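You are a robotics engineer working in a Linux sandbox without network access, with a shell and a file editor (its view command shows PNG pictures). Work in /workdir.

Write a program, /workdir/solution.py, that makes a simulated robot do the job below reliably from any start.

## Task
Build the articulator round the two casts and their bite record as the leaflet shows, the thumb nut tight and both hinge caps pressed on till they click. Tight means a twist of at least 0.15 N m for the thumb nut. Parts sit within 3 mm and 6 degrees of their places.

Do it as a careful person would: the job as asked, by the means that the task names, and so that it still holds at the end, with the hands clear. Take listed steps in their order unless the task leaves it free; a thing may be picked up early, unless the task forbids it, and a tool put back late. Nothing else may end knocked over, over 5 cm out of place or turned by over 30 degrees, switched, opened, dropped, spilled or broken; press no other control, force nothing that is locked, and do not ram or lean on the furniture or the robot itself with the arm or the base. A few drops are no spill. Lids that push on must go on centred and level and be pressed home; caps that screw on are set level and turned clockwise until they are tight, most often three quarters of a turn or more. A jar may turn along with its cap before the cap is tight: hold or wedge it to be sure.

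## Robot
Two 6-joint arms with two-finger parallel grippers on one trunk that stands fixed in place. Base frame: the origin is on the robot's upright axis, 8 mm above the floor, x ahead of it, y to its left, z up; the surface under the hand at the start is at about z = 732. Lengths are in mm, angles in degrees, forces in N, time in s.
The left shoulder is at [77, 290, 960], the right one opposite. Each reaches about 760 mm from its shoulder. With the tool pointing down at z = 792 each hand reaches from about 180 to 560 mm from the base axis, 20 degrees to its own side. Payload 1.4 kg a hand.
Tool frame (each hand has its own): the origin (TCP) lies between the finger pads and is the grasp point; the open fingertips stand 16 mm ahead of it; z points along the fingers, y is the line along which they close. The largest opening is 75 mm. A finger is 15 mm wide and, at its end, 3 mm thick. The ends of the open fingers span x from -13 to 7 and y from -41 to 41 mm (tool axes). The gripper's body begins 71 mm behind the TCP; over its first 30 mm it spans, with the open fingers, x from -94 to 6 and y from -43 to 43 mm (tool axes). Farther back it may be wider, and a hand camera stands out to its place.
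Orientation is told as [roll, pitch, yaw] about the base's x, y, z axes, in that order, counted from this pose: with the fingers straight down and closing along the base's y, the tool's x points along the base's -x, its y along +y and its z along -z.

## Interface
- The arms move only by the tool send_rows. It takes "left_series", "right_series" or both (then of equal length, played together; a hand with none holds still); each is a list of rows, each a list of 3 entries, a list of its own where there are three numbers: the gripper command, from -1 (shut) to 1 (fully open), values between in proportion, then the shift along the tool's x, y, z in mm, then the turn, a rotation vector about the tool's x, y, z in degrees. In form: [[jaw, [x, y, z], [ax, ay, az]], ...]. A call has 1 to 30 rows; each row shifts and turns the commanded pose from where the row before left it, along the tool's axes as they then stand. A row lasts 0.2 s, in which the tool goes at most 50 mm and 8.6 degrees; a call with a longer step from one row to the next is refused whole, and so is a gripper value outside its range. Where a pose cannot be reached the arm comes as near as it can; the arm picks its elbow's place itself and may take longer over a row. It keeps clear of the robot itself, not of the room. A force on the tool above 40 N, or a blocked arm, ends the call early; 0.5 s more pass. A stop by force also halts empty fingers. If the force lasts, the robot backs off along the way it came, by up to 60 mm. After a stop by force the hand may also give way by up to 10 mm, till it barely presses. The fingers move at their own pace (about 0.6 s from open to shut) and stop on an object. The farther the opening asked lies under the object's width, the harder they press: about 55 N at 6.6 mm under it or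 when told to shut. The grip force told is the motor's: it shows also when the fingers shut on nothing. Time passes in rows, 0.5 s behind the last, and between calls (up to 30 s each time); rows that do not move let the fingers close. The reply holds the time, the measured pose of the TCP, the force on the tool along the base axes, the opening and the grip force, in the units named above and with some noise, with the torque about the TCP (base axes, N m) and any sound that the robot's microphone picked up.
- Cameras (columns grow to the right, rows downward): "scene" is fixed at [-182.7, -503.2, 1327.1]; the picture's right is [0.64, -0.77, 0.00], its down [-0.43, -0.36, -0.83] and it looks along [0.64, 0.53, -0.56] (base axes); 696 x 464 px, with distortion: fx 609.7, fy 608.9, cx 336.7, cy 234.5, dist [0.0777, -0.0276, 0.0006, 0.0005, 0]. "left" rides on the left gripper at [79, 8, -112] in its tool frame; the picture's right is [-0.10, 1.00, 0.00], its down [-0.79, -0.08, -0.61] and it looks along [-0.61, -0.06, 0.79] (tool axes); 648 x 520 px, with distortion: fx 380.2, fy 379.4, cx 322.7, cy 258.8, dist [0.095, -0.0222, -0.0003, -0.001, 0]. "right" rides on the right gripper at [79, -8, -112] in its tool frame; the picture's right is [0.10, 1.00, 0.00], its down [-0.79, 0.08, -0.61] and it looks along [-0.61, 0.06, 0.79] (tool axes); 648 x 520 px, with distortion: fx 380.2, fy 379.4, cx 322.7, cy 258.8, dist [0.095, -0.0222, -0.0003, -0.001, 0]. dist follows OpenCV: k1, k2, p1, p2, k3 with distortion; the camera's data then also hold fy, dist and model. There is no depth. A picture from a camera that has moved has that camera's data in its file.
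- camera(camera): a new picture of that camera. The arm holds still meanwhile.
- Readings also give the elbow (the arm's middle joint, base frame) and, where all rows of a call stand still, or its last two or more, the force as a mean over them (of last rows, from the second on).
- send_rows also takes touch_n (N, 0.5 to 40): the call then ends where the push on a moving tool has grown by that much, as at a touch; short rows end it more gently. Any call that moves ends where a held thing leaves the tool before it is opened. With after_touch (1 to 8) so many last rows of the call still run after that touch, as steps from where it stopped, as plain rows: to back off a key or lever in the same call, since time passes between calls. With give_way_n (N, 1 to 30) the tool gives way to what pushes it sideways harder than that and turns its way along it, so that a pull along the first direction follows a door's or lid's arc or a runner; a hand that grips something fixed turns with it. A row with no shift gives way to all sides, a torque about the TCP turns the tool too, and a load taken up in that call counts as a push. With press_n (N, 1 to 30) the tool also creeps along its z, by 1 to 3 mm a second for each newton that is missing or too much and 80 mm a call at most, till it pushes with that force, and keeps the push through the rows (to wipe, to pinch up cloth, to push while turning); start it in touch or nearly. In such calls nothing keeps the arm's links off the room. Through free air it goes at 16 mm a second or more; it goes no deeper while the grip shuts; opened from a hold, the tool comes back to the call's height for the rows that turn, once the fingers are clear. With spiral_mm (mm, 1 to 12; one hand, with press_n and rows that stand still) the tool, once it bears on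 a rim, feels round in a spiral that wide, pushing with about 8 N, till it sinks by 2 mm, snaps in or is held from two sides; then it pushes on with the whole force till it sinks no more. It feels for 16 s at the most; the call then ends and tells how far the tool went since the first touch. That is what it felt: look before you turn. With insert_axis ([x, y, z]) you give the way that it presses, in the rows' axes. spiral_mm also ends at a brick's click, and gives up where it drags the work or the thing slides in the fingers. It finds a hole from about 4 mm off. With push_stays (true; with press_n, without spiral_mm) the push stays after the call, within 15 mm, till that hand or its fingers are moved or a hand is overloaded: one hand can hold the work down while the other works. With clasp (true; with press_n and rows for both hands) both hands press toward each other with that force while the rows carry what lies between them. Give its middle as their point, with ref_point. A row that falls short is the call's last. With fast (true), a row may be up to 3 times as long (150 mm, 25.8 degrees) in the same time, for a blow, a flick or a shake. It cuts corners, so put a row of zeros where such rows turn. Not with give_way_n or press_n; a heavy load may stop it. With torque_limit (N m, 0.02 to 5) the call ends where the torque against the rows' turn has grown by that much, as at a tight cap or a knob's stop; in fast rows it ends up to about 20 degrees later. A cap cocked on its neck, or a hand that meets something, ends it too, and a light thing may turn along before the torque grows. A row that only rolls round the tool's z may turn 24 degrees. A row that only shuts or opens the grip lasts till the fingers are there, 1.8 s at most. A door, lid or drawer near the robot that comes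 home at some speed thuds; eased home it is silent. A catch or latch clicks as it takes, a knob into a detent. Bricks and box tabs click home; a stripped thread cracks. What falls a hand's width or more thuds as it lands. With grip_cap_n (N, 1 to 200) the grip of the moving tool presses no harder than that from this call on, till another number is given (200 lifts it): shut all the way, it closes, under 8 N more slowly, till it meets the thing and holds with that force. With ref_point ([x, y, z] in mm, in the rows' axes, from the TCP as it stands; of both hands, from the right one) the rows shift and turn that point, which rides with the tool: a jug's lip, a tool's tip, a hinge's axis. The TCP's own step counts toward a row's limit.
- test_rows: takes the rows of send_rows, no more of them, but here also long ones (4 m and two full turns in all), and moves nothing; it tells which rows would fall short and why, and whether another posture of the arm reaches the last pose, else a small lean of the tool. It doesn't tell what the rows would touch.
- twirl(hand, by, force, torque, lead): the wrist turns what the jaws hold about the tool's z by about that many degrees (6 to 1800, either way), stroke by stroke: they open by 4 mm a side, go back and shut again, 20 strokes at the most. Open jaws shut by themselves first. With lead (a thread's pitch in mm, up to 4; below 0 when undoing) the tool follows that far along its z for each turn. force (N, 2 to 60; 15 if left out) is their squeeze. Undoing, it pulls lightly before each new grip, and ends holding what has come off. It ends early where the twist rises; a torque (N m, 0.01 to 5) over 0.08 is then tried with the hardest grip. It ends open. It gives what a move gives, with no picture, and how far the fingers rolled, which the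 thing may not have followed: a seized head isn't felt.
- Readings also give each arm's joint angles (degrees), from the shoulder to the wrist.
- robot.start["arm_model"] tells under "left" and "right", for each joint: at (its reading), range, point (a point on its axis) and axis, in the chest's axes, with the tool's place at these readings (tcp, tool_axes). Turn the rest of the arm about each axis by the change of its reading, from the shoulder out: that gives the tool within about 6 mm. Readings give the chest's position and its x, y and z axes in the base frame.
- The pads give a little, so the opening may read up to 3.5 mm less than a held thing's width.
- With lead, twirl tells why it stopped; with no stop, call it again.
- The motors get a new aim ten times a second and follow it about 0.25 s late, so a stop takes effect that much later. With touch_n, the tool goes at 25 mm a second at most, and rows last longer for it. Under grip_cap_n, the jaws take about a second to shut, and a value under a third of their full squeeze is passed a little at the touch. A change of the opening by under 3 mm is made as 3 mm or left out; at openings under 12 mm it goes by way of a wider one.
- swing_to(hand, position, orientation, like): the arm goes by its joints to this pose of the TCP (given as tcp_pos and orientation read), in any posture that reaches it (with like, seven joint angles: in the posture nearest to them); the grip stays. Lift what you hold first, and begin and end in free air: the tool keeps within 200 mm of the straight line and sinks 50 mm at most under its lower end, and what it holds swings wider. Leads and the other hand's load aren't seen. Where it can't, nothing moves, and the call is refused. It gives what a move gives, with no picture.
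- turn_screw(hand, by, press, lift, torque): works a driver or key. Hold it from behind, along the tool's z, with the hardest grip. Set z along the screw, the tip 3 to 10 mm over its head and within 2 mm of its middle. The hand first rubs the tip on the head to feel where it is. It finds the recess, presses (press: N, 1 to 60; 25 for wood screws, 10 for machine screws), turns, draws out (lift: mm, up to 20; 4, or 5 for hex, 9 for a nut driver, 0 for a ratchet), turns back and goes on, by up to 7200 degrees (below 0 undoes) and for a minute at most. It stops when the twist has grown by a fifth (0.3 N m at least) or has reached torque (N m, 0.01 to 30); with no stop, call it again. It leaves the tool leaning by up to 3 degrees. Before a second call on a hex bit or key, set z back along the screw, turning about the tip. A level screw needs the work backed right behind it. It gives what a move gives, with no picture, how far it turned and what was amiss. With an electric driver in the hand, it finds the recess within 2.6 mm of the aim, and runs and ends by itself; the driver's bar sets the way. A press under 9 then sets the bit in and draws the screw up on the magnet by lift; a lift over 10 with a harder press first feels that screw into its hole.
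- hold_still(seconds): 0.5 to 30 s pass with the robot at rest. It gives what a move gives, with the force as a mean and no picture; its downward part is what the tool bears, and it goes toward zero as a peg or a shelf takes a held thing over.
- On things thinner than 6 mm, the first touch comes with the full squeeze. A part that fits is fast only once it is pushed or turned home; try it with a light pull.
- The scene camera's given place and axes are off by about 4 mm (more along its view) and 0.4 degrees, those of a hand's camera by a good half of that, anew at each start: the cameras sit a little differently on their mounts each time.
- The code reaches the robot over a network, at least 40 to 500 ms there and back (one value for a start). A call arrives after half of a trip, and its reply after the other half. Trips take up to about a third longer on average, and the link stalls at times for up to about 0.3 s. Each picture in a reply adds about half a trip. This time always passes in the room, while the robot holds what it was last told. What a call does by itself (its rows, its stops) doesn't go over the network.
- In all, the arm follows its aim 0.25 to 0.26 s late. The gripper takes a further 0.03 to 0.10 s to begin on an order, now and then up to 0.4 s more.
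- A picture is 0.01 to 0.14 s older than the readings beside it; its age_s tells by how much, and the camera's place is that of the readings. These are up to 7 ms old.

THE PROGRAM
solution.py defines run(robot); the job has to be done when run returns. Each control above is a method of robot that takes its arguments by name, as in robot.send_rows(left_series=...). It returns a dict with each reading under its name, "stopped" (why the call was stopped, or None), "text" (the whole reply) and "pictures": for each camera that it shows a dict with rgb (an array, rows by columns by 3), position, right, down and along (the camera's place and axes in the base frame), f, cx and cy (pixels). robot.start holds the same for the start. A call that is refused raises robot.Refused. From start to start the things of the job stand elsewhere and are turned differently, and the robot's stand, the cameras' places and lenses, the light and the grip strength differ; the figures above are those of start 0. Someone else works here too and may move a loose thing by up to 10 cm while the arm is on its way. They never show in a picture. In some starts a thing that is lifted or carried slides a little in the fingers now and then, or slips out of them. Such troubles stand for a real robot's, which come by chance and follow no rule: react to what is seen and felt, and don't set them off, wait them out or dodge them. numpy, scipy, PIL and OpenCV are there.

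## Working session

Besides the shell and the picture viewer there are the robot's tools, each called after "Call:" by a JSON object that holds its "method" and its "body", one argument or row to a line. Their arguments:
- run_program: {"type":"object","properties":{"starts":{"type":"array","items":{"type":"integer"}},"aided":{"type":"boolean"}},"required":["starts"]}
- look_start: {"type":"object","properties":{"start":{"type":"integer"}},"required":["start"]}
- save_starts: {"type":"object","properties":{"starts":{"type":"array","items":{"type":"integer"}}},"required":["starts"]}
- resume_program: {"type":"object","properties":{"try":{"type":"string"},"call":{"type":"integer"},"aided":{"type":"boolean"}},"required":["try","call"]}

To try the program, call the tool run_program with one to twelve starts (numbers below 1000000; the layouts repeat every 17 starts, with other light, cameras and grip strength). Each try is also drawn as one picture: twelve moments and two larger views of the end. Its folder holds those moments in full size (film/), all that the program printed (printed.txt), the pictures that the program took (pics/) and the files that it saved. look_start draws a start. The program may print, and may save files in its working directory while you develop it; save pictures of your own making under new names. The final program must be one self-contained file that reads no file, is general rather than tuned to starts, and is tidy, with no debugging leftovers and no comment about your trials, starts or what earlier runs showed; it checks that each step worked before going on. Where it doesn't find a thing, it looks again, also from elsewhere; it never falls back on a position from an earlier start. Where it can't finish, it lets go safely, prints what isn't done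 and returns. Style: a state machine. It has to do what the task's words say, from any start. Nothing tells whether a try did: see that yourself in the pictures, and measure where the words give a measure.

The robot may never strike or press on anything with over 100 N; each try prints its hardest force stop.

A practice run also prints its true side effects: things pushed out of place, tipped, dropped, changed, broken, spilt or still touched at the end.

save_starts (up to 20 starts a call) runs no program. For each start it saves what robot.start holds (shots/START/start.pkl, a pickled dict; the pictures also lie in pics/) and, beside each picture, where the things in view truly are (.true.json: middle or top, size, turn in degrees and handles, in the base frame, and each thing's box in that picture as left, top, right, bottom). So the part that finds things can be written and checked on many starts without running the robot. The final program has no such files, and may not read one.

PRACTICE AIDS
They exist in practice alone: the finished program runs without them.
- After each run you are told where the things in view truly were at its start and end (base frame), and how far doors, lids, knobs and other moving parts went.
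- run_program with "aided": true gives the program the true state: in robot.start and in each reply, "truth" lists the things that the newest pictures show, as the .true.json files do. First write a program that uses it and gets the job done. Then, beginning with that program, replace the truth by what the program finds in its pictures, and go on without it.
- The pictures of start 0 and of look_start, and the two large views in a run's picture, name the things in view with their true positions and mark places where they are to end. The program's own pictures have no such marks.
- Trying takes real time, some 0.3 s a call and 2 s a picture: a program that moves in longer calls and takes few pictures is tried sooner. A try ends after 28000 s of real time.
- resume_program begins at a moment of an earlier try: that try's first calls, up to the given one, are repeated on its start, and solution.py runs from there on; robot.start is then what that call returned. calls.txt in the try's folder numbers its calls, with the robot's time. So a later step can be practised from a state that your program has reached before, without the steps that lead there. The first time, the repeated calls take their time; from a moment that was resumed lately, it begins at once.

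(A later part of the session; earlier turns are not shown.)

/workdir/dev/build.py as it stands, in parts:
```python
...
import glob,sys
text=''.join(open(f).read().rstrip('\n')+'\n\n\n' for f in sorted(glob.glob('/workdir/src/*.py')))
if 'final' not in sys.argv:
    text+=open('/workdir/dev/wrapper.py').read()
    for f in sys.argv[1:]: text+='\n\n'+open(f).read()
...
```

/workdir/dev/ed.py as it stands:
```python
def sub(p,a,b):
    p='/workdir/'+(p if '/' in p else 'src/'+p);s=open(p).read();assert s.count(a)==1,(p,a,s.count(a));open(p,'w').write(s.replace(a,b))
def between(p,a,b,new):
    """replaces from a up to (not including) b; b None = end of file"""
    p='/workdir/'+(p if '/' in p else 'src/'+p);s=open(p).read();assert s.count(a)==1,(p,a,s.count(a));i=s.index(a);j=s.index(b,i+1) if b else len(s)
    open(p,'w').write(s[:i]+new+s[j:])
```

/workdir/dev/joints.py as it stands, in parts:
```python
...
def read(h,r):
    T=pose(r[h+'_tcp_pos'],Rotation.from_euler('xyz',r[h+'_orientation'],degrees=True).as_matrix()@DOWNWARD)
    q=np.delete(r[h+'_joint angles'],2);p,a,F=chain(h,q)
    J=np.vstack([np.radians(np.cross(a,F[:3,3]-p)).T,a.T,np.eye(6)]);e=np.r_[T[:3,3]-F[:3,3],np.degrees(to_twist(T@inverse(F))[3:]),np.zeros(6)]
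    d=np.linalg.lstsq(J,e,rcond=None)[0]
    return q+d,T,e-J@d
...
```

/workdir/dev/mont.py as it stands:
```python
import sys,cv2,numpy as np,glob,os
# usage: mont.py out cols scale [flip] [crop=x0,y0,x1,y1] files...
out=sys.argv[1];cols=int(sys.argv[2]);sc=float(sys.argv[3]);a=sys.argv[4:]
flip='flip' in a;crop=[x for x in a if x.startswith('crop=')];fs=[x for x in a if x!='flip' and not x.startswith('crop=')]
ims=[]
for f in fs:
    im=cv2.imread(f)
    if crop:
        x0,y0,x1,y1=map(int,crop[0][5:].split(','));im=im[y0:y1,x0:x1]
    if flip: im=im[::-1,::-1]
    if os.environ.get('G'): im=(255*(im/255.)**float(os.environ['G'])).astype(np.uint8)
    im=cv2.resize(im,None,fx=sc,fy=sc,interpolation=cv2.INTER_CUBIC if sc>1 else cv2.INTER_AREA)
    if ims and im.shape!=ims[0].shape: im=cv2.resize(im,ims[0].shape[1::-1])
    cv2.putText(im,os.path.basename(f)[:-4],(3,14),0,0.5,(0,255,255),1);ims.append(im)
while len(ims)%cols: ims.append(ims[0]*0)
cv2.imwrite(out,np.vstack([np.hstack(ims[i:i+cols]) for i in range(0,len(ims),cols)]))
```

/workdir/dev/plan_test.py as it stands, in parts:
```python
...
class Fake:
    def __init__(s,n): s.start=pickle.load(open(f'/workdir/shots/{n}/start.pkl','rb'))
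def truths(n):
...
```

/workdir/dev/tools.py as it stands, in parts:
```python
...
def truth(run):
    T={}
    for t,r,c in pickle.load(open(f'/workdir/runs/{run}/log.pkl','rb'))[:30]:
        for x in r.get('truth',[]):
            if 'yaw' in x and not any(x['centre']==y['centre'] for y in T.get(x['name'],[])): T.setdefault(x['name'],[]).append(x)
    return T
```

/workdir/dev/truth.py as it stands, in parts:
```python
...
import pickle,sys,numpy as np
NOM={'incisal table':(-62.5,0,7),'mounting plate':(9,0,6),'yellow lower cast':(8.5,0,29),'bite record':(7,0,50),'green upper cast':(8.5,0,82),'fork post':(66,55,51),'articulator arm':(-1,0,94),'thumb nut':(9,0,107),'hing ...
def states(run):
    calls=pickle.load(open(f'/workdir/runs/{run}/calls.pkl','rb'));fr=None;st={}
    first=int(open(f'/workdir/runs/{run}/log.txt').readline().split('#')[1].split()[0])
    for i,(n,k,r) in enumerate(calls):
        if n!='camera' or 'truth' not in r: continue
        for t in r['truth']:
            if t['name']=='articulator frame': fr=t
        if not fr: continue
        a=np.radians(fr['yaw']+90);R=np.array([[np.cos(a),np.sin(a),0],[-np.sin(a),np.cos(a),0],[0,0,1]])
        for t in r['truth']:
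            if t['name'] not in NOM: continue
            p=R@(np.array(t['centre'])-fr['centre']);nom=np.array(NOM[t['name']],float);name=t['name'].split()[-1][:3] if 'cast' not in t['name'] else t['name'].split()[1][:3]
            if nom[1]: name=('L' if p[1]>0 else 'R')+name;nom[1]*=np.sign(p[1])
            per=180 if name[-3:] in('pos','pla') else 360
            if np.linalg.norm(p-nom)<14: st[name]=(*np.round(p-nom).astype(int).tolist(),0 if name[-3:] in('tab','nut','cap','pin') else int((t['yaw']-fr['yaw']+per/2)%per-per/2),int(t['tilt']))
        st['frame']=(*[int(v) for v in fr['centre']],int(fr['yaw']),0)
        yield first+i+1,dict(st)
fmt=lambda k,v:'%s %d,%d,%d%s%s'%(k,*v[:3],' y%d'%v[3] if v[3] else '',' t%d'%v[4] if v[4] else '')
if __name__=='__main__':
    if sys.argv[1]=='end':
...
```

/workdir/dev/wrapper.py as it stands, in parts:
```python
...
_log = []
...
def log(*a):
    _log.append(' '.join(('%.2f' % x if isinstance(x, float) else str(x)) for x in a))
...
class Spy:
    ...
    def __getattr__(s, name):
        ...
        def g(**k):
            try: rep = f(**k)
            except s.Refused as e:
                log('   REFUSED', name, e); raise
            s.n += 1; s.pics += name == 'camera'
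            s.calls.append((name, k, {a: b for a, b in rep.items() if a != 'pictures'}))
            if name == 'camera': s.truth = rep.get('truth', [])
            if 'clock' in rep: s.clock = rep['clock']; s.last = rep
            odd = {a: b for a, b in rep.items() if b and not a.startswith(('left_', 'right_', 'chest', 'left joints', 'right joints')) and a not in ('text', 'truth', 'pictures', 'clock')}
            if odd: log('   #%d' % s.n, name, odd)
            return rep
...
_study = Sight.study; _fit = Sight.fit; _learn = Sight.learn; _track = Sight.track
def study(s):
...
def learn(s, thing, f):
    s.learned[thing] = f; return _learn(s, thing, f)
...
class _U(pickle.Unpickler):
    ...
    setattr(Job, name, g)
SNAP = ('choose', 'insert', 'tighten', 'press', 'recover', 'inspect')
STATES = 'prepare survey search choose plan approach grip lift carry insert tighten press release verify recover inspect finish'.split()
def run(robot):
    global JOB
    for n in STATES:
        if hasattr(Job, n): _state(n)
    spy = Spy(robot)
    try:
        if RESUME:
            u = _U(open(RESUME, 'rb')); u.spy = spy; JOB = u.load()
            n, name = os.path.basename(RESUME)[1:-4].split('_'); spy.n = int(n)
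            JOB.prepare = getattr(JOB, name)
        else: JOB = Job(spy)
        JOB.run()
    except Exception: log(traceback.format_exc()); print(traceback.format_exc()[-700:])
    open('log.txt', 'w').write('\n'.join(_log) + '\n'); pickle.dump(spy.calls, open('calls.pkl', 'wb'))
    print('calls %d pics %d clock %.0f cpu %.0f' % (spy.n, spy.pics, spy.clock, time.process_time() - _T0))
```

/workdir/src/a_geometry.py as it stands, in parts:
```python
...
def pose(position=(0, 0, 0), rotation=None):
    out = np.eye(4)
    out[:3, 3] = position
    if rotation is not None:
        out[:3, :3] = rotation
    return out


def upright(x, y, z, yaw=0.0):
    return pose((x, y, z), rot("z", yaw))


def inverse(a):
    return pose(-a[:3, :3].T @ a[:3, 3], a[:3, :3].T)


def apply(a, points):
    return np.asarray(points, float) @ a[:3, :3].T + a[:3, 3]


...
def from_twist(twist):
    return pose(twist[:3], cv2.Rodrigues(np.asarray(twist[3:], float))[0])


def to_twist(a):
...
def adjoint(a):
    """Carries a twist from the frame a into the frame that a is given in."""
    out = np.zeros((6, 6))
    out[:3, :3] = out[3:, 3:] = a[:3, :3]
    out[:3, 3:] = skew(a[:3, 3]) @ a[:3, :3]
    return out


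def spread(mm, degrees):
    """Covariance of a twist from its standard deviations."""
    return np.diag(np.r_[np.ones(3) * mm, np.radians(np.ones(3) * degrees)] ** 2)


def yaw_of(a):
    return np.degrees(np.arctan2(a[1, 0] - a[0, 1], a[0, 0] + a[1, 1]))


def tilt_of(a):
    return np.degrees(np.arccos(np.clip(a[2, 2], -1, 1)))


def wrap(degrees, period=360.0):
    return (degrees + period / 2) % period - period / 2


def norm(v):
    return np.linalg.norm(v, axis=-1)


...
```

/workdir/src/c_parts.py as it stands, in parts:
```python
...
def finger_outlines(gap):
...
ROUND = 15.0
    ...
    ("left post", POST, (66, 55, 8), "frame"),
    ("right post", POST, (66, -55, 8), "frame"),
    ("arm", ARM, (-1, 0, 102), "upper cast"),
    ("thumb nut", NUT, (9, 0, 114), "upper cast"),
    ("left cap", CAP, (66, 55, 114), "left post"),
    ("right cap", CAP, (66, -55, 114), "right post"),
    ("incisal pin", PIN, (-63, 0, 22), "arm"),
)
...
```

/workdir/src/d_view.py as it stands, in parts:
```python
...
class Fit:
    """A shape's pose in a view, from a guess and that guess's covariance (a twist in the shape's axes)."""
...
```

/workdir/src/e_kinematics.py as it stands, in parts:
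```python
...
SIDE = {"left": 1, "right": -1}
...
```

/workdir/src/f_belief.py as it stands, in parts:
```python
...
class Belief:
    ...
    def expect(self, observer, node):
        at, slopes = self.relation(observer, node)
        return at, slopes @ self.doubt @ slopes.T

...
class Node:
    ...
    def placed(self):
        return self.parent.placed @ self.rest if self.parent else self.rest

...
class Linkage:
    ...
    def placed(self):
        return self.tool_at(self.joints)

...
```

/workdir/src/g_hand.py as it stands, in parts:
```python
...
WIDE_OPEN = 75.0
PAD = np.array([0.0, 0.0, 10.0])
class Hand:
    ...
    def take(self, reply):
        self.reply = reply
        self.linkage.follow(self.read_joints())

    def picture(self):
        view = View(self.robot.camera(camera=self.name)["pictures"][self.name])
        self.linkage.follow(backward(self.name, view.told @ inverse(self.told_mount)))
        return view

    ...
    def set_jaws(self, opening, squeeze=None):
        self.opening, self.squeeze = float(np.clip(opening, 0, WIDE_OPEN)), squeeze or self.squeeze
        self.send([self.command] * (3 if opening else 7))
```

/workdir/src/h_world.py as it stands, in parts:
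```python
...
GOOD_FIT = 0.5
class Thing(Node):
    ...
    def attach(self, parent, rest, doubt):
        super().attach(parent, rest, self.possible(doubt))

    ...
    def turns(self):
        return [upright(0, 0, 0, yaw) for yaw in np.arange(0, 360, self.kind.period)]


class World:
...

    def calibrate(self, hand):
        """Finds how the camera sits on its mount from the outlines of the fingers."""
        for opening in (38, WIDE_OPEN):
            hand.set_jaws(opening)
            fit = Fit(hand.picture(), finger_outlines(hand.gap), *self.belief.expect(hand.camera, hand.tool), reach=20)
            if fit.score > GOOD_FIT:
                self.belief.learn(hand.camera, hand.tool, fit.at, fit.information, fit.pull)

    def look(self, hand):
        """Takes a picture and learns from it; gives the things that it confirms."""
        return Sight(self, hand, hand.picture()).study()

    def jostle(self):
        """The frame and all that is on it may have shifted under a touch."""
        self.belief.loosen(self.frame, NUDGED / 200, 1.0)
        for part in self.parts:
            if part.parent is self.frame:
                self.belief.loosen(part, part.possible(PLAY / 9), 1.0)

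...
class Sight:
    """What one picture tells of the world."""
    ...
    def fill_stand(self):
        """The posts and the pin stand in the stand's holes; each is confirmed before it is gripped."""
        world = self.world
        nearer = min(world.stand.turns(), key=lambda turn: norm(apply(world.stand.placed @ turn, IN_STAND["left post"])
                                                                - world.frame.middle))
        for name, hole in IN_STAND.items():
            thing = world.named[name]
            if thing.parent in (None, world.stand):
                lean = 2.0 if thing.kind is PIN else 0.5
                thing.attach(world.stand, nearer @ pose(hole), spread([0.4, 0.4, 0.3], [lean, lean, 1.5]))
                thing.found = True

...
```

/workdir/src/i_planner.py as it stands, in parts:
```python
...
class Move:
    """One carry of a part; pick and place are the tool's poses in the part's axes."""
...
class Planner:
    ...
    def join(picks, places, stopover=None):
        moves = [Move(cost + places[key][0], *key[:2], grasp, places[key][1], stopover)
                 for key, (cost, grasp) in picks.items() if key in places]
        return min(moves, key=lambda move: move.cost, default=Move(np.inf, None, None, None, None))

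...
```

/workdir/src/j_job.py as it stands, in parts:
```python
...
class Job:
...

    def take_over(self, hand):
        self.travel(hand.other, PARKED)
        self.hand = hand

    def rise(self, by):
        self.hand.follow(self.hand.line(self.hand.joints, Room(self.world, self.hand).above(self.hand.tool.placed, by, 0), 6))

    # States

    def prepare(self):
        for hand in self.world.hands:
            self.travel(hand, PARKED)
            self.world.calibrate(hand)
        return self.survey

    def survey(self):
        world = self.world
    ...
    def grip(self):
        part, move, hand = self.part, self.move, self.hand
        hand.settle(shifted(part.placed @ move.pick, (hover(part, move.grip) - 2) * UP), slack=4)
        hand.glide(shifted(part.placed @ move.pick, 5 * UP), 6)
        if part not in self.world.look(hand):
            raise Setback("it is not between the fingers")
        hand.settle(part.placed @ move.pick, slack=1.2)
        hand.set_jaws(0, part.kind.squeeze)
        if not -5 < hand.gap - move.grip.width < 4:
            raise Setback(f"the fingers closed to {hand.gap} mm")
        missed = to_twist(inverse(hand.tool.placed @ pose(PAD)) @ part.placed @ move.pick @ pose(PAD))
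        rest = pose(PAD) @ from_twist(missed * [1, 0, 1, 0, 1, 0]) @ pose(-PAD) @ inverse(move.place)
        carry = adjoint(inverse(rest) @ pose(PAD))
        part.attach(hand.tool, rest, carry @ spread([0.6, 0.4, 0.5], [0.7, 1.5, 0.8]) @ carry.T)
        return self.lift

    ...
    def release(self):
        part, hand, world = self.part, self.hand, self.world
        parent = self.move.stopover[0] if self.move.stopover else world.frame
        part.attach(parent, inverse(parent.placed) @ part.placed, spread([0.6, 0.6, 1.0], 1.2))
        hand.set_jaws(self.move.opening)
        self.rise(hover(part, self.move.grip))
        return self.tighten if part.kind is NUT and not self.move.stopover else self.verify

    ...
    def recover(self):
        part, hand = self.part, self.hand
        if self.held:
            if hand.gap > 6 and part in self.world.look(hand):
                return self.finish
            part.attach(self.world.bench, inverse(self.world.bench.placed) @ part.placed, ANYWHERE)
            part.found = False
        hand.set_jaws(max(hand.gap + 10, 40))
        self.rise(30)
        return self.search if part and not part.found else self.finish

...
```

```bash
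cd /workdir
cat dev/lib.py; cat > dev/replay.py <<'E'
"""python3 dev/replay.py run [-v] [upto=N] [show=N,N]: replays the pictures of an aided run through the present perception"""
import sys,os,glob,json,re,pickle
text=''.join(open(f).read()+'\n' for f in sorted(glob.glob('/workdir/src/*.py')))+open('/workdir/dev/wrapper.py').read()
exec(compile(text,'all','exec'));open('/tmp/all.py','w').write(text)
TRUE={'incisal table':'incisal table','mounting plate':'mounting plate','lower cast':'yellow lower cast','bite record':'bite record','upper cast':'green upper cast','left post':'fork post','right post':'fork post','arm':'articulator arm','thumb nut':'thumb nut','left cap':'hinge cap','right cap':'hinge cap','incisal pin':'incisal pin'}
MID={'incisal table':11,'mounting plate':10,'yellow lower cast':20.5,'bite record':5.5,'green upper cast':30.3,'fork post':57,'articulator arm':6,'thumb nut':7,'hinge cap':7.5,'incisal pin':57}
def pic(f):
    d=json.load(open(f[:-3]+'json'));d['rgb']=cv2.imread(f)[...,::-1];return d
class Fake:
    Refused=RuntimeError;pics=0;clock=0;truth=[]
    def camera(s,camera): return {'pictures':{camera:pic(s.file)}}
def replay(name,verbose=False,upto=9999,show=()):
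    global JOB
    d='/workdir/runs/'+name;calls=pickle.load(open(d+'/calls.pkl','rb'));lines=open(d+'/log.txt').read().split('\n')
    files=[f for f in sorted(glob.glob(d+'/pics/*.png'),key=lambda f:int(os.path.basename(f).split('_')[0])) if '/000_' not in f]
    r=Fake();r.start=pickle.load(open(d+'/start.pkl','rb')) if os.path.exists(d+'/start.pkl') else pickle.load(open('/workdir/shots/%s/start.pkl'%name.split('start')[1],'rb'))
    r.start['pictures']={h:pic(d+'/pics/000_%s.png'%h) for h in SIDE}
    JOB=job=Job(r);w=job.world;events={}
    for l in lines:
        m=re.match(r'([A-Z_]+) ([a-z ]*) #(\d+)',l)
        if m: events.setdefault(int(m[3]),[]).append((m[1],m[2]))
        m=re.match(r'    creep #(\d+).*push 5',l)
        if m: events.setdefault(int(m[1]),[]).append(('JOSTLE',''))
    snaps=sorted(glob.glob(d+'/s*_lift.pkl') or glob.glob(d+'/s*_insert.pkl'));out=[];frame=None;state=''
    os.makedirs('/tmp/rp',exist_ok=True);os.chdir('/tmp/rp')
    for i,(what,k,rep) in enumerate(calls[:upto]):
        r.n=i+1
        for ev,part in events.get(i,[]):
            if ev!='JOSTLE': state=ev
            if part: job.part=w.named[part]
            if ev=='JOSTLE': w.jostle()
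            if ev=='LIFT':
                f=[s for s in snaps if int(os.path.basename(s)[1:5])>=i]
                if not f: return out
                u=_U(open(f[0],'rb'));u.spy=r;m=u.load().move;job.hand=getattr(w,m.hand.name)
                stop=m.stopover and (w.frame if isinstance(m.stopover[0],Thing) else w.bench,m.stopover[1])
                job.move=Move(m.cost,job.hand,m.grip,min((t@m.pick for t in job.part.turns()),key=lambda p:norm(to_twist(inverse(job.hand.tool.placed)@job.part.placed@p)[3:])),m.place,stop);job.take_hold()
            if ev=='RELEASE': job.give_up_hold()
            if ev=='SEARCH' and not job.held: job.part.found=False
        if what=='camera':
            r.file=files[r.pics];r.pics+=1;h=getattr(w,k['camera'])
            if state=='PREPARE': w.study_fingers(h);continue
            Sight.study=study if r.n in show or verbose else (lambda s:(setattr(s,'fits',{}),setattr(s,'learned',{}),_study(s))[2])
            globals()['SIGHT']=Sight(w,h,h.picture())
            if r.n==upto: return SIGHT
            _log.clear();seen=SIGHT.study()
            if verbose or r.n in show: print('\n'.join(_log))
            frame=next((t for t in rep['truth'] if t['name']=='articulator frame'),frame)
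            for x in w.parts:
                if (x.parent is w.frame or (x is job.held and state=='INSERT')) and x in SIGHT.fits and SIGHT.fits[x].seen>.2:
                    F=upright(*(np.array(frame['centre'])-[0,0,14]),frame['yaw']+90);est=inverse(w.frame.placed)@x.placed;p=apply(est,[0,0,MID[TRUE[x.name]]])
                    c=[(np.r_[p-apply(inverse(F),t['centre']),0 if x.kind.period==ROUND else wrap(yaw_of(est)-t['yaw']+frame['yaw'],x.kind.period),tilt_of(est)-t['tilt']]) for t in rep['truth'] if t['name']==TRUE[x.name]]
                    if c: out.append((name,r.n,x.name,x is job.held,x in seen,min(c,key=lambda e:norm(e[:3]))))
    return out
if __name__=='__main__':
    opt=dict(a.split('=') for a in sys.argv if '=' in a);runs=[a.rstrip('/').split('/')[-1] for a in sys.argv[1:] if 'start' in a and '=' not in a]
    if 'set' in opt: exec(opt['set'].replace(':','='))
    def one(n): return replay(n,'-v' in sys.argv,int(opt.get('upto',9999)),[int(x) for x in opt.get('show','').split(',') if x])
    import multiprocessing
    cv2.setNumThreads(1)
    out=sum(multiprocessing.Pool(2).map(one,runs,1) if len(runs)>1 else [one(runs[0])],[])
    for held in (True,False):
        e=np.array([o[5] for o in out if o[3]==held]).reshape(-1,5)
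        if len(e): print('held' if held else 'seated',len(e),'mean',e.mean(0),'rms',np.sqrt((e**2).mean(0)),'unconfirmed',sum(not o[4] for o in out if o[3]==held))
    done=set()
    for o in out:
        if (norm(o[5][:3])>float(opt.get('lim',2.2)) or np.abs(o[5][3:]).max()>2.2) and (o[0],o[2],o[3]) not in done: done.add((o[0],o[2],o[3]));print(*o[:5],o[5].round(1))
    pickle.dump(out,open('/tmp/replay.pkl','wb'))
E
cd dev; python3 - <<'E'
from ed import *
between('h_world.py',"    def calibrate(self, hand):","    def look(self",'''    def study_fingers(self, hand):
        """Finds how the camera sits on its mount from the outlines of the fingers."""
        fit = Fit(hand.picture(), finger_outlines(hand.gap), *self.belief.expect(hand.camera, hand.tool), reach=20)
        if fit.score > GOOD_FIT:
            self.belief.learn(hand.camera, hand.tool, fit.at, fit.information, fit.pull)

''')
sub('j_job.py',"            self.world.calibrate(hand)\n","            for opening in (WIDE_OPEN / 2, WIDE_OPEN):\n                hand.set_jaws(opening)\n                self.world.study_fingers(hand)\n")
between('j_job.py',"        missed = to_twist(","        return self.lift","        self.take_hold()\n")
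between('j_job.py',"        part, hand, world = self.part, self.hand, self.world\n        parent =","        hand.set_jaws(self.move.opening)\n        self.rise(hover","        part, hand = self.part, self.hand\n        self.give_up_hold()\n")
sub('j_job.py',"    # States\n",'''    def take_hold(self):
        """From now on the part rides with the tool; the fingers have squared and centred it."""
        part, move, tool = self.part, self.move, self.hand.tool
        missed = to_twist(inverse(tool.placed @ pose(PAD)) @ part.placed @ move.pick @ pose(PAD))
        rest = pose(PAD) @ from_twist(missed * [1, 0, 1, 0, 1, 0]) @ pose(-PAD) @ inverse(move.place)
        carry = adjoint(inverse(rest) @ pose(PAD))
        part.attach(tool, rest, carry @ spread([0.6, 0.4, 0.5], [0.7, 1.5, 0.8]) @ carry.T)

    def give_up_hold(self):
        parent = self.move.stopover[0] if self.move.stopover else self.world.frame
        self.part.attach(parent, inverse(parent.placed) @ self.part.placed, spread([0.6, 0.6, 1.0], 1.2))

    # States
''')
sub('dev/wrapper.py',"SNAP = ('choose', 'insert',","SNAP = ('choose', 'lift', 'insert',")
sub('dev/wrapper.py',"    spy = Spy(robot)\n","    spy = Spy(robot); pickle.dump({k: v for k, v in robot.start.items() if k != 'pictures'}, open('start.pkl', 'wb'))\n")
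sub('c_parts.py','(66, 55, 114), "left post"','(66, 55, 115.3), "left post"')
sub('c_parts.py','(66, -55, 114), "right post"','(66, -55, 115.3), "right post"')
sub('c_parts.py','(-63, 0, 22), "arm"','(-63, 0, 26), "arm"')
E
cd ..; export OMP_NUM_THREADS=1 OPENBLAS_NUM_THREADS=1; time python3 dev/replay.py runs/015_start*
```

```text
import os;os.environ["OPENBLAS_NUM_THREADS"]="1"
import glob,os,pickle,sys,json,time
_here=os.path.dirname(os.path.abspath(__file__))
for _f in sorted(glob.glob(_here+'/../src/*.py')): exec(compile(open(_f).read(),_f,'exec'))
np.set_printoptions(suppress=True,linewidth=200,precision=2)
held 123 mean [ 0.12 -0.21 -0.01 -0.11 -0.18] rms [1.21 0.76 1.92 0.46 1.62] unconfirmed 1
seated 489 mean [-0.27 -0.19  2.23 -0.07  0.74] rms [1.09 0.67 5.56 0.87 1.08] unconfirmed 42
015_start0 61 incisal table True True [ 0.2  0.2 -0.   0.  -3.3]
015_start0 251 left post False True [-0.2 -0.8 13.3  2.   4. ]
015_start0 316 right post True True [-0.4 -0.9  2.4  0.1  0.1]
015_start0 399 arm True True [ 4.9 -0.7 -2.8 -0.6  0.8]
015_start0 418 arm False True [ 0.1 -0.3  3.9  0.   2.2]
015_start0 445 right post False True [-1.6  0.9  1.7  1.4  0.5]
015_start0 461 thumb nut False True [ 0.2  0.8 -0.1  0.   2.8]
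015_start0 464 mounting plate False True [0.  0.4 1.4 1.2 2.4]
015_start1 213 left post True True [ 0.8  0.3  3.  -0.6 -1.3]
015_start1 469 upper cast False True [ 2.1  1.2 -0.4  0.4  0.8]
015_start1 501 right post True True [ 1.4 -0.3 -2.   0.5  0.9]
015_start2 187 lower cast False True [ 3.5  0.3 -2.8 -7.   3.3]
015_start2 235 upper cast True True [ 1.2 -0.2 -1.7  0.6  3.4]
015_start2 270 left post True True [ 1.5 -1.  -3.2 -0.4 -0.6]
015_start2 300 left post False True [ 1.3 -1.   3.8 -1.   3. ]
015_start2 316 right post True True [ 1.6 -0.4 -2.1  0.7  1.7]
015_start2 333 right post False True [-0.5 -0.9  7.6 -0.7  5.8]
015_start2 348 arm True True [ 4.7 -0.9 -1.7  0.9  0.7]
015_start2 372 arm False False [ 2.6 -0.8 22.1  0.7  0.7]
015_start2 411 thumb nut False True [-0.8 -1.4  0.8  0.   3.8]
015_start3 66 incisal table False True [-1.2  0.8  2.4  0.   0.9]
015_start3 140 lower cast False True [-1.7 -0.3  3.1 -0.7  0.4]
015_start3 181 mounting plate False True [-1.9 -2.4  0.7 -0.2  1.8]
015_start3 181 bite record False True [-3.1 -0.8  1.9  0.1  0.4]
015_start3 192 upper cast True True [-1.4 -0.6  3.6 -0.4 -2.7]
015_start3 205 upper cast False True [-1.  -0.6  3.2 -1.   0.7]
015_start3 224 left post True True [-0.  -1.4  2.8  0.8 -0.4]
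015_start3 245 left post False True [ 0.  -1.   6.7  0.7  0.5]
015_start3 263 right post True True [-1.1 -2.5 -2.9 -0.9  1. ]
015_start3 290 right post False True [-1.8 -1.4  5.2 -0.   1.4]
015_start3 311 arm True True [-2.4 -2.7 -8.6 -0.6  1.1]
015_start3 379 arm False True [-1.2  1.  17.4 -1.8  3.2]
015_start3 421 thumb nut False True [-1.7 -0.7  1.7  0.   2.5]
015_start4 49 incisal table True True [-1.8  0.7  1.3  0.  -2. ]
015_start5 185 upper cast False True [-0.9  0.1  2.6  0.1  0.3]
015_start5 220 left post False True [ 0.4 -0.2  5.  -0.3  4.2]
015_start5 251 right post False True [-0.8 -0.4 23.4 -1.8  1.5]
015_start5 297 arm True True [ 2.7  0.1 -1.2 -1.   0.4]
015_start5 315 arm False False [ 4.1 -0.2 28.  -0.2  0.1]
015_start5 337 thumb nut True True [-1.  -0.6 -2.9  0.  -9.2]
015_start5 397 thumb nut False False [ 0.7 -1.2  3.4  0.   2.6]
real	1m11.364s
user	1m58.200s
sys	0m1.834s
```

```bash
cd /workdir/dev && python3 - <<'E'
from ed import *
sub('dev/replay.py',"        if what=='camera':\n","        if what!='camera': getattr(w,k.get('hand') or ('left' if 'left_series' in k else 'right')).take(rep)\n        else:\n")
sub('dev/replay.py',"import sys,os,glob,json,re,pickle\n","import sys,os,glob,json,re,pickle\nos.environ['OPENBLAS_NUM_THREADS']='1'\n")
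E
cd ..; time python3 dev/replay.py runs/015_start*
```

```text
held 126 mean [-0.18 -0.25  0.85 -0.16 -0.72] rms [0.82 0.59 1.68 0.41 2.28] unconfirmed 1
seated 496 mean [-0.31 -0.15  0.66 -0.09  0.48] rms [0.78 0.58 0.95 0.52 0.68] unconfirmed 8
015_start0 61 incisal table True True [ 0.2  0.  -0.1  0.  -3.2]
015_start0 316 right post True True [-0.3 -0.8  2.1  0.1  0.1]
015_start0 445 thumb nut True True [ 1.3  0.1 -2.3  0.  -1.1]
015_start0 464 mounting plate False True [0.  0.4 1.4 1.2 2.2]
015_start1 363 right post True True [ 1.1  0.1  3.2 -0.2  0.3]
015_start3 181 mounting plate False True [-1.3 -2.2  1.  -0.2  1.1]
015_start3 181 lower cast False True [-1.7 -2.3  2.6  0.6  2.4]
015_start3 181 bite record False True [-2.2 -0.7  1.8  0.3  0.4]
015_start3 192 upper cast True True [-1.  -0.8  2.1 -0.5 -1.2]
015_start3 205 upper cast False True [-0.6 -0.2  2.2 -0.8  0.5]
015_start3 263 right post True True [-1.1 -2.   1.1 -0.8  0.2]
015_start3 313 arm True True [-0.5 -2.  -1.7 -0.3 -0.3]
015_start3 421 arm False True [-1.8 -0.1  1.4 -0.2  0.5]
015_start3 424 right post False True [-3.1  0.4  1.3 -0.4 -0.6]
015_start3 424 thumb nut False True [-1.4  2.3  0.5  0.   1.2]
015_start4 49 incisal table True True [-1.2  1.3  5.   0.  -1.8]
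015_start5 337 thumb nut True True [-0.9 -1.  -2.5  0.  -9.1]
015_start5 377 upper cast False True [-2.4 -0.5  1.  -0.3  0.4]
real	0m57.368s
user	1m42.361s
sys	0m0.883s
```

```bash
cd /workdir; python3 dev/replay.py 015_start3 -v upto=206 2>&1 | grep -v Traceback | sed 's/  */ /g' | awk '/#1[0-9][0-9] /{p=1} p' | cut -c1-150 | head -50; python3 dev/truth.py 015_start3 60 205
```

```text
 look #100 p26 l 0.2s ffra 88/68, ssta 97/32, itab 99/26, mpla 95/99, ucas 62/50, lpos 83/59
 surprise frame [ 0.04 0.41 0.41 0.05 -0.06 -0. ]
 surprise mounting plate [-0.04 0.02 1.75 -0.01 -0.35 -0.01]
 look #105 p27 l 0.1s lcas 92/99
 surprise lower cast [-0.68 -0.83 -0.43 -0.05 0.03 -0.12]
 look #108 p28 l 0.1s lcas 91/100
 surprise lower cast [ 0.19 0.54 -0.39 0.06 -0.04 -0.04]
 look #113 p29 l 0.1s lcas 83/100
 surprise lower cast [-0.33 0.07 0.2 0.2 0.2 -0.27]
 to target [-69.88 335.85 -1.69 0.44 1.34 38.71]
 look #117 p30 l 0.2s ffra 90/54, ssta 97/33, mpla 89/61, lcas 73/98, ucas 60/51, lpos 82/63
 surprise frame [ 0.53 0.97 0.25 0.1 -0.1 0.02]
 surprise lower cast [-0.19 0.01 -0. 0.01 -0.31 0.04]
 to target [-2.72 -1.74 22.36 -0.11 0.05 -0.12]
 look #119 p31 l 0.2s ffra 88/54, ssta 97/30, itab 99/22, mpla 87/58, lcas 67/100, ucas 62/46, lpos 83/48
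 surprise frame [ 0.19 0.49 0.11 0.06 -0.05 0.05]
 surprise lower cast [-0.1 0. 0.04 -0.02 -0.11 -0.01]
 to target [ 0.31 -0.55 11.33 0.47 -0.36 0.15]
 look #140 p32 l 0.2s ffra 93/62, llea 63/22, ssta 97/32, mpla 95/49, lcas 93/99, ucas 58/52, lpos 81/62
 surprise frame [ 0.74 -0.46 1.21 -0.07 -0.11 -0.02]
 surprise lower cast [ 0.84 -0.51 2.31 -0.27 -0.09 0.04]
 look #145 p33 l 0.1s brec 95/100, ucas 73/41
 surprise bite record [ 1.1 0.1 0.62 0.09 -0.08 0.03]
 look #147 p34 l 0.1s brec 95/100, ucas 74/32
 surprise bite record [-0.34 0.53 -0.01 0.07 -0. -0.06]
 look #151 p35 l 0.1s brec 95/80, ucas 73/38
 surprise bite record [-0.06 0.28 -0.05 0.27 0.04 0.09]
 to target [-86.3 218.57 -33.93 0.56 0.29 143.28]
 look #155 p36 l 0.3s ffra 90/54, ssta 75/31, itab 93/100, mpla 90/39, lcas 94/89, brec 97/82, lpos 77/38, rpos 70/43, aarm 84/58, tnut 94/99, lcap 96
 surprise frame [ 7.27 5.53 0.64 -0.01 -0.5 0.6 ]
 surprise bite record [ 0.03 0.1 0.02 -0.02 0.01 0.05]
 to target [-4.43 -4.44 21.09 0.03 0.3 -0.33]
 look #158 p37 l 0.3s ffra 95/57, ssta 93/30, itab 88/100, mpla 91/39, lcas 96/64, brec 97/82, lpos 69/43, rpos 77/32, aarm 87/51, tnut 94/99, lcap 96
 surprise frame [-0.77 -1.01 0.35 -0.19 0.19 -0.04]
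 surprise bite record [ 0.02 0.05 0.02 0.02 0.06 -0.06]
 to target [ 2.56 0.28 4.88 0.27 -0.72 0.02]
 look #176 p38 l 0.4s ffra 87/51, ssta 88/62, itab 91/100, mpla 91/38, lcas 88/83, brec 98/100, lpos 76/91, rpos 81/50, aarm 66/81, tnut 95/99, lcap 8
 surprise frame [ 4.63 2.08 0.56 0.01 -0.43 0.52]
 surprise bite record [ 4.74 1.75 0.87 -0.08 -0.28 0.39]
 look #181 p39 l 0.4s ffra 74/38, !llea 46/27, mpla 97/38, lcas 98/54, brec 96/75, ucas 69/100
 surprise frame [-1.87 0.56 -0.55 0.11 0.16 -0.2 ]
 surprise upper cast [ 0.28 -2.97 -0.31 -0.05 0.04 0.12]
 look #184 p40 l 0.2s ffra 75/23, mpla 94/35, lcas 96/53, brec 97/43, ucas 71/100
 surprise frame [-0.27 1.24 -0.59 0.16 0.01 0. ]
 surprise upper cast [-0.68 0.79 -0.25 0.02 -0.04 -0.03]
 look #188 p41 l 0.2s ffra 79/23, mpla 95/41, lcas 98/64, brec 92/60, ucas 59/100
 surprise frame [-0. 0.09 0.78 0.01 -0.09 -0.07]
 surprise upper cast [-1.25 -0.37 0.42 -0.72 1.11 -0.26]
 to target [ 3.41 131.86 -53.66 -0.23 2.81 -21.22]
 look #192 p42 l 0.2s ffra 94/45, !llea 37/23, ssta 97/37, mpla 82/22, lcas 90/66, brec 87/67, ucas 68/100, lpos 82/89
66 frame 529,44,761 y-97 | tab 0,0,0
86 pla 1,0,12 y1
100 pla 0,0,0 y1
119 low 1,0,9 y1 t2
140 pla 1,0,0 y1 | low 2,0,-1 y1
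158 rec 4,0,4 t1
176 low 2,0,-1 | rec 1,0,0
194 upp 1,-2,6 y1 t2
205 rec -1,0,0 y1 | upp 0,0,-1 y1
```

```bash
cd /workdir; awk '/^PLAN bite rec/{p=1} /^GRIP upper/{p=0} p' runs/015_start3/log.txt | grep -v "look\|surpr\|jaws" | sed 's/  */ /g' | cut -c1-200; python3 dev/mont.py /tmp/m.png 3 0.55 /tmp/rp/v0158.jpg /tmp/rp/v0176.jpg /tmp/rp/v0181.jpg
```

```text
PLAN bite record #140 t=262 cpu=10
 left Grip(width=48, low=2.2, x=0.0, yaw=270, cost=0.0) tilt 24 cost 3.8 
APPROACH bite record #140 t=262 cpu=10
 follow #142 l 8 [487. 71. 840.] q [ 30. 39. 84. 30. 100. 22.] err [-0.01 -0.23 -0.27 -0.05 0.01 0. ] load [-0.08 -0.66 0.38 -0.34 0.18 0.08] fr [0.22 1.46 0.63 0.68 0.58 0.58]
 follow #143 l 10 [408. 272. 839.] q [ 9. 16. 119. 27. 110. 53.] err [ 0.04 -0.51 0.06 0.04 0.01 0.2 ] load [-0.1 -0.38 0.35 -0.34 0.18 -0.02] fr [0.22 1.38 0.62 0.68 0.58 0.55]
 follow #144 l 5 [465. 268. 792.] q [ 8. 33. 106. 24. 110. 52.] err [ 0.11 0.2 0.25 -0.03 0.08 0.02] load [-0.13 -0.49 0.21 -0.33 0.18 -0.03] fr [0.23 1.35 0.66 0.67 0.58 0.55]
GRIP bite record #145 t=274 cpu=10
 follow #146 l 4 [468. 268. 770.] q [ 8. 36. 107. 20. 110. 52.] err [ 0.15 -0.11 -0.11 0.09 0.15 0.07] load [-0.18 -0.43 0.25 -0.38 0.13 -0.03] fr [0.25 1.37 0.67 0.69 0.6 0.55]
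 creep #148 [-1. -0.4 -6.3 -0.2 0.2 0. ] -> [ 0.3 -0.2 0.9 -0.1 -0.3 0. ] dq [ 0.01 1.12 -0.03 -0.61 -0.11 -0.01] F [ 0.3 -0.5 0.1]
LIFT bite record #149 t=282 cpu=11
 follow #150 l 5 [466. 269. 786.] q [ 8. 34. 106. 23. 110. 52.] err [-0.02 -0.01 0.29 -0.43 0.02 0.01] load [-0.18 -0.47 0.15 -0.11 0.11 -0.03] fr [0.25 1.35 0.69 0.75 0.6 0.55]
 to target [-86.29 218.56 -33.94 0.57 0.29 143.29]
CARRY bite record #151 t=284 cpu=11
 follow #152 l 10 [338. 280. 842.] q [ 9. 2. 135. 26. 110. 54.] err [-0.33 -0.71 0.16 -0.3 -0.2 -0.23] load [-0. -0.08 0.06 0.05 0.18 0.09] fr [0.3 1.25 0.67 0.79 0.62 0.59]
 follow #153 l 23 [414. 114. 837.] q [ 25. 30. 98. 42. 68. -69.] err [-0.04 0.36 -0.03 0.38 0.4 0.22] load [ 0.02 -0.28 0.08 -0.16 -0.04 -0.02] fr [0.3 1.19 0.67 0.73 0.68 0.62]
 follow #154 l 17 [532. 50. 842.] q [ 26. 64. 36. 68. 68. -69.] err [ 0.04 0.48 -1.39 0.77 0.07 0.02] load [ 0. -0.54 0.63 -0.58 -0.04 -0.03] fr [0.3 1.12 0.52 0.62 0.68 0.62]
INSERT bite record #154 t=299 cpu=11
 to target [-4.43 -4.46 21.12 0.04 0.31 -0.32]
 creep #157 [-2.3 2.4 -4.4 0.3 0.6 0.1] -> [-0.4 0.2 2.2 -0.2 0.1 -0. ] dq [ 0.1 -0.02 1.41 -0.77 0.36 0.04] F [ 0.2 -0.3 1.6]
 to target [ 2.55 0.26 4.9 0.28 -0.72 0.03]
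 creep #159 [-1.5 -0.5 2.6 -0.4 0.3 -0. ] -> [ 1.9 -1.8 3.2 -0.6 -0.4 -0. ] dq [ 0.09 -0.22 0.37 0.57 -0.28 0.01] F [ 1.3 -0.7 -1.2]
 creep #160 [ 1.9 -1.8 3.2 -0.6 -0.4 -0. ] -> [ 0.2 -0.6 2.4 -0.3 -0. -0. ] dq [-0.02 0. -0.17 -0.37 -0.14 0.02] F [-1.3 1. -0.9]
 creep #161 [ 0.2 -0.6 2.4 -0.3 -0. -0. ] -> [ 0.3 -0.1 2.2 -0.1 -0.1 -0. ] dq [-0.03 -0. 0. -0.01 -0.19 -0. ] F [-1. -0.6 -0.6]
 creep #162 [ 0.3 -0.1 2.2 -0.1 -0.1 -0. ] -> [ 0.2 -0.1 2.1 -0.1 -0.1 -0. ] dq [ 0.09 -0.01 -0.02 -0. 0. -0. ] F [ 3.2 -2.2 -0.4]
 creep #163 [ 0.2 -0.1 2.1 -0.1 -0.1 -0. ] -> [ 0.4 0.5 1.9 -0.1 -0.1 0. ] dq [ 0.08 -0.01 0.02 0.02 0. -0.01] F [ 4. -1.9 -0.5]
 creep #164 [ 0.4 0.5 1.9 -0.1 -0.1 0. ] -> [-0.5 0.6 0.1 -0.1 0.1 0. ] dq [-0.09 0.01 -0.43 0.27 0.22 -0.03] F [ 1.2 -1.4 -1. ]
 creep #165 [-1.5 1. -5. 0.1 0.5 0. ] -> [-4. 2.1 -7.7 0.4 1. -0. ] dq [-0.05 0.39 -1.16 0.39 0. 0.01] F [-2.3 0.8 -0.9] push 0.0 h 10.23
 creep #166 [-4. 2.1 -5. 0.4 1. -0. ] -> [ 4.3 -2. 1.7 -0.5 -0.9 -0. ] dq [-0.04 -0.04 1.4 0.71 -0. -0.02] F [-5.1 2.8 -0.4] push 2.5 h 3.54
 creep #167 [ 4.3 -2. -4.5 -0.5 -0.9 -0. ] -> [ 0.7 -0.5 -1.7 -0.2 -0.1 -0.1] dq [ 0.09 -0.1 0.78 -1.66 -0. 0.06] F [-0.7 0.3 -0.2] push 0.0 h 0.72
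 creep #168 [ 0.7 -0.5 -2.5 -0.2 -0.1 -0.1] -> [-0.2 -0.1 -3.2 -0.1 0.1 -0.1] dq [ 0.01 0.11 -0.19 -0.06 -0.03 -0.02] F [-5.1 3. -0.7] push 0.0 h 1.40
 creep #169 [-0.2 -0.1 -2.5 -0.1 0.1 -0.1] -> [ 0.6 -0.6 -0.9 -0.2 -0.2 -0.1] dq [-0.04 0.23 -0.11 0.24 -0. -0.04] F [-4.7 2.8 0. ] push 2.5 h -0.20
 creep #170 [ 0.6 -0.6 -2.5 -0.2 -0.2 -0.1] -> [ 0.1 -0.4 -2.8 -0.1 -0.1 -0.1] dq [-0.02 -0.12 0.03 -0.16 -0.02 0.05] F [-1. -0.1 0.5] push 0.0 h 0.06
 creep #171 [ 0.1 -0.4 -2.5 -0.1 -0.1 -0.1] -> [ 0.4 -0.6 -1.8 -0.2 -0.1 -0.1] dq [ 0.06 -0.03 0.22 -0.11 0.04 -0.04] F [ 2.7 -0.4 6. ] push 2.5 h -0.62
 creep #172 [ 0.4 -0.6 -2.5 -0.2 -0.1 -0.1] -> [ 0.6 -0.6 -1.9 -0.1 -0. -0.1] dq [ 0.11 -0.32 0.77 -0.54 0.01 0.07] F [ 2.9 -1.6 6.7] push 5.0 h -1.19
RELEASE bite record #173 t=332 cpu=12
 follow #175 l 6 [533. 48. 857.] q [ 25. 65. 31. 71. 68. -69.] err [-0.21 -0.38 -0.28 -0.05 0.06 -0.19] load [ 0.02 -0.9 1.25 -0.67 -0.06 -0.02] fr [0.29 1.29 0.6 0.63 0.73 0.61]
VERIFY bite record #175 t=336 cpu=12
 seat error [ 1.23 0.56 0.82 -0.05 0.03 -0.01]
CHOOSE bite record #176 t=336 cpu=12
PLAN upper cast #176 t=336 cpu=12
 left Grip(width=58, low=20, x=7, yaw=0.0, cost=0.0) tilt 24 cost 1.1 
APPROACH upper cast #176 t=336 cpu=12
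 follow #178 l 11 [477. 77. 853.] q [ 25. 44. 72. 53. 68. -70.] err [ 0.02 -0.01 0.84 -0.53 0.01 0.06] load [ 0.02 -0.89 0.79 -0.38 -0.06 -0.04] fr [0.29 1.28 0.5 0.55 0.73 0.62]
 follow #179 l 11 [505. 189. 837.] q [ 13. 34. 94. 25. 85. -13.] err [ 0.05 -0.27 0.42 -0.16 0.03 -0.11] load [-0.01 -0.74 0.56 -0.29 -0.08 0.02] fr [0.3 1.24 0.5 0.53 0.72 0.64]
 follow #180 l 7 [564. 174. 840.] q [ 13. 47. 71. 35. 85. -13.] err [ 0.07 -0.5 0.07 0.15 -0.12 -0.06] load [-0.01 -0.47 0.52 -0.38 -0.08 0.02] fr [0.3 1.32 0.51 0.51 0.72 0.64]
```

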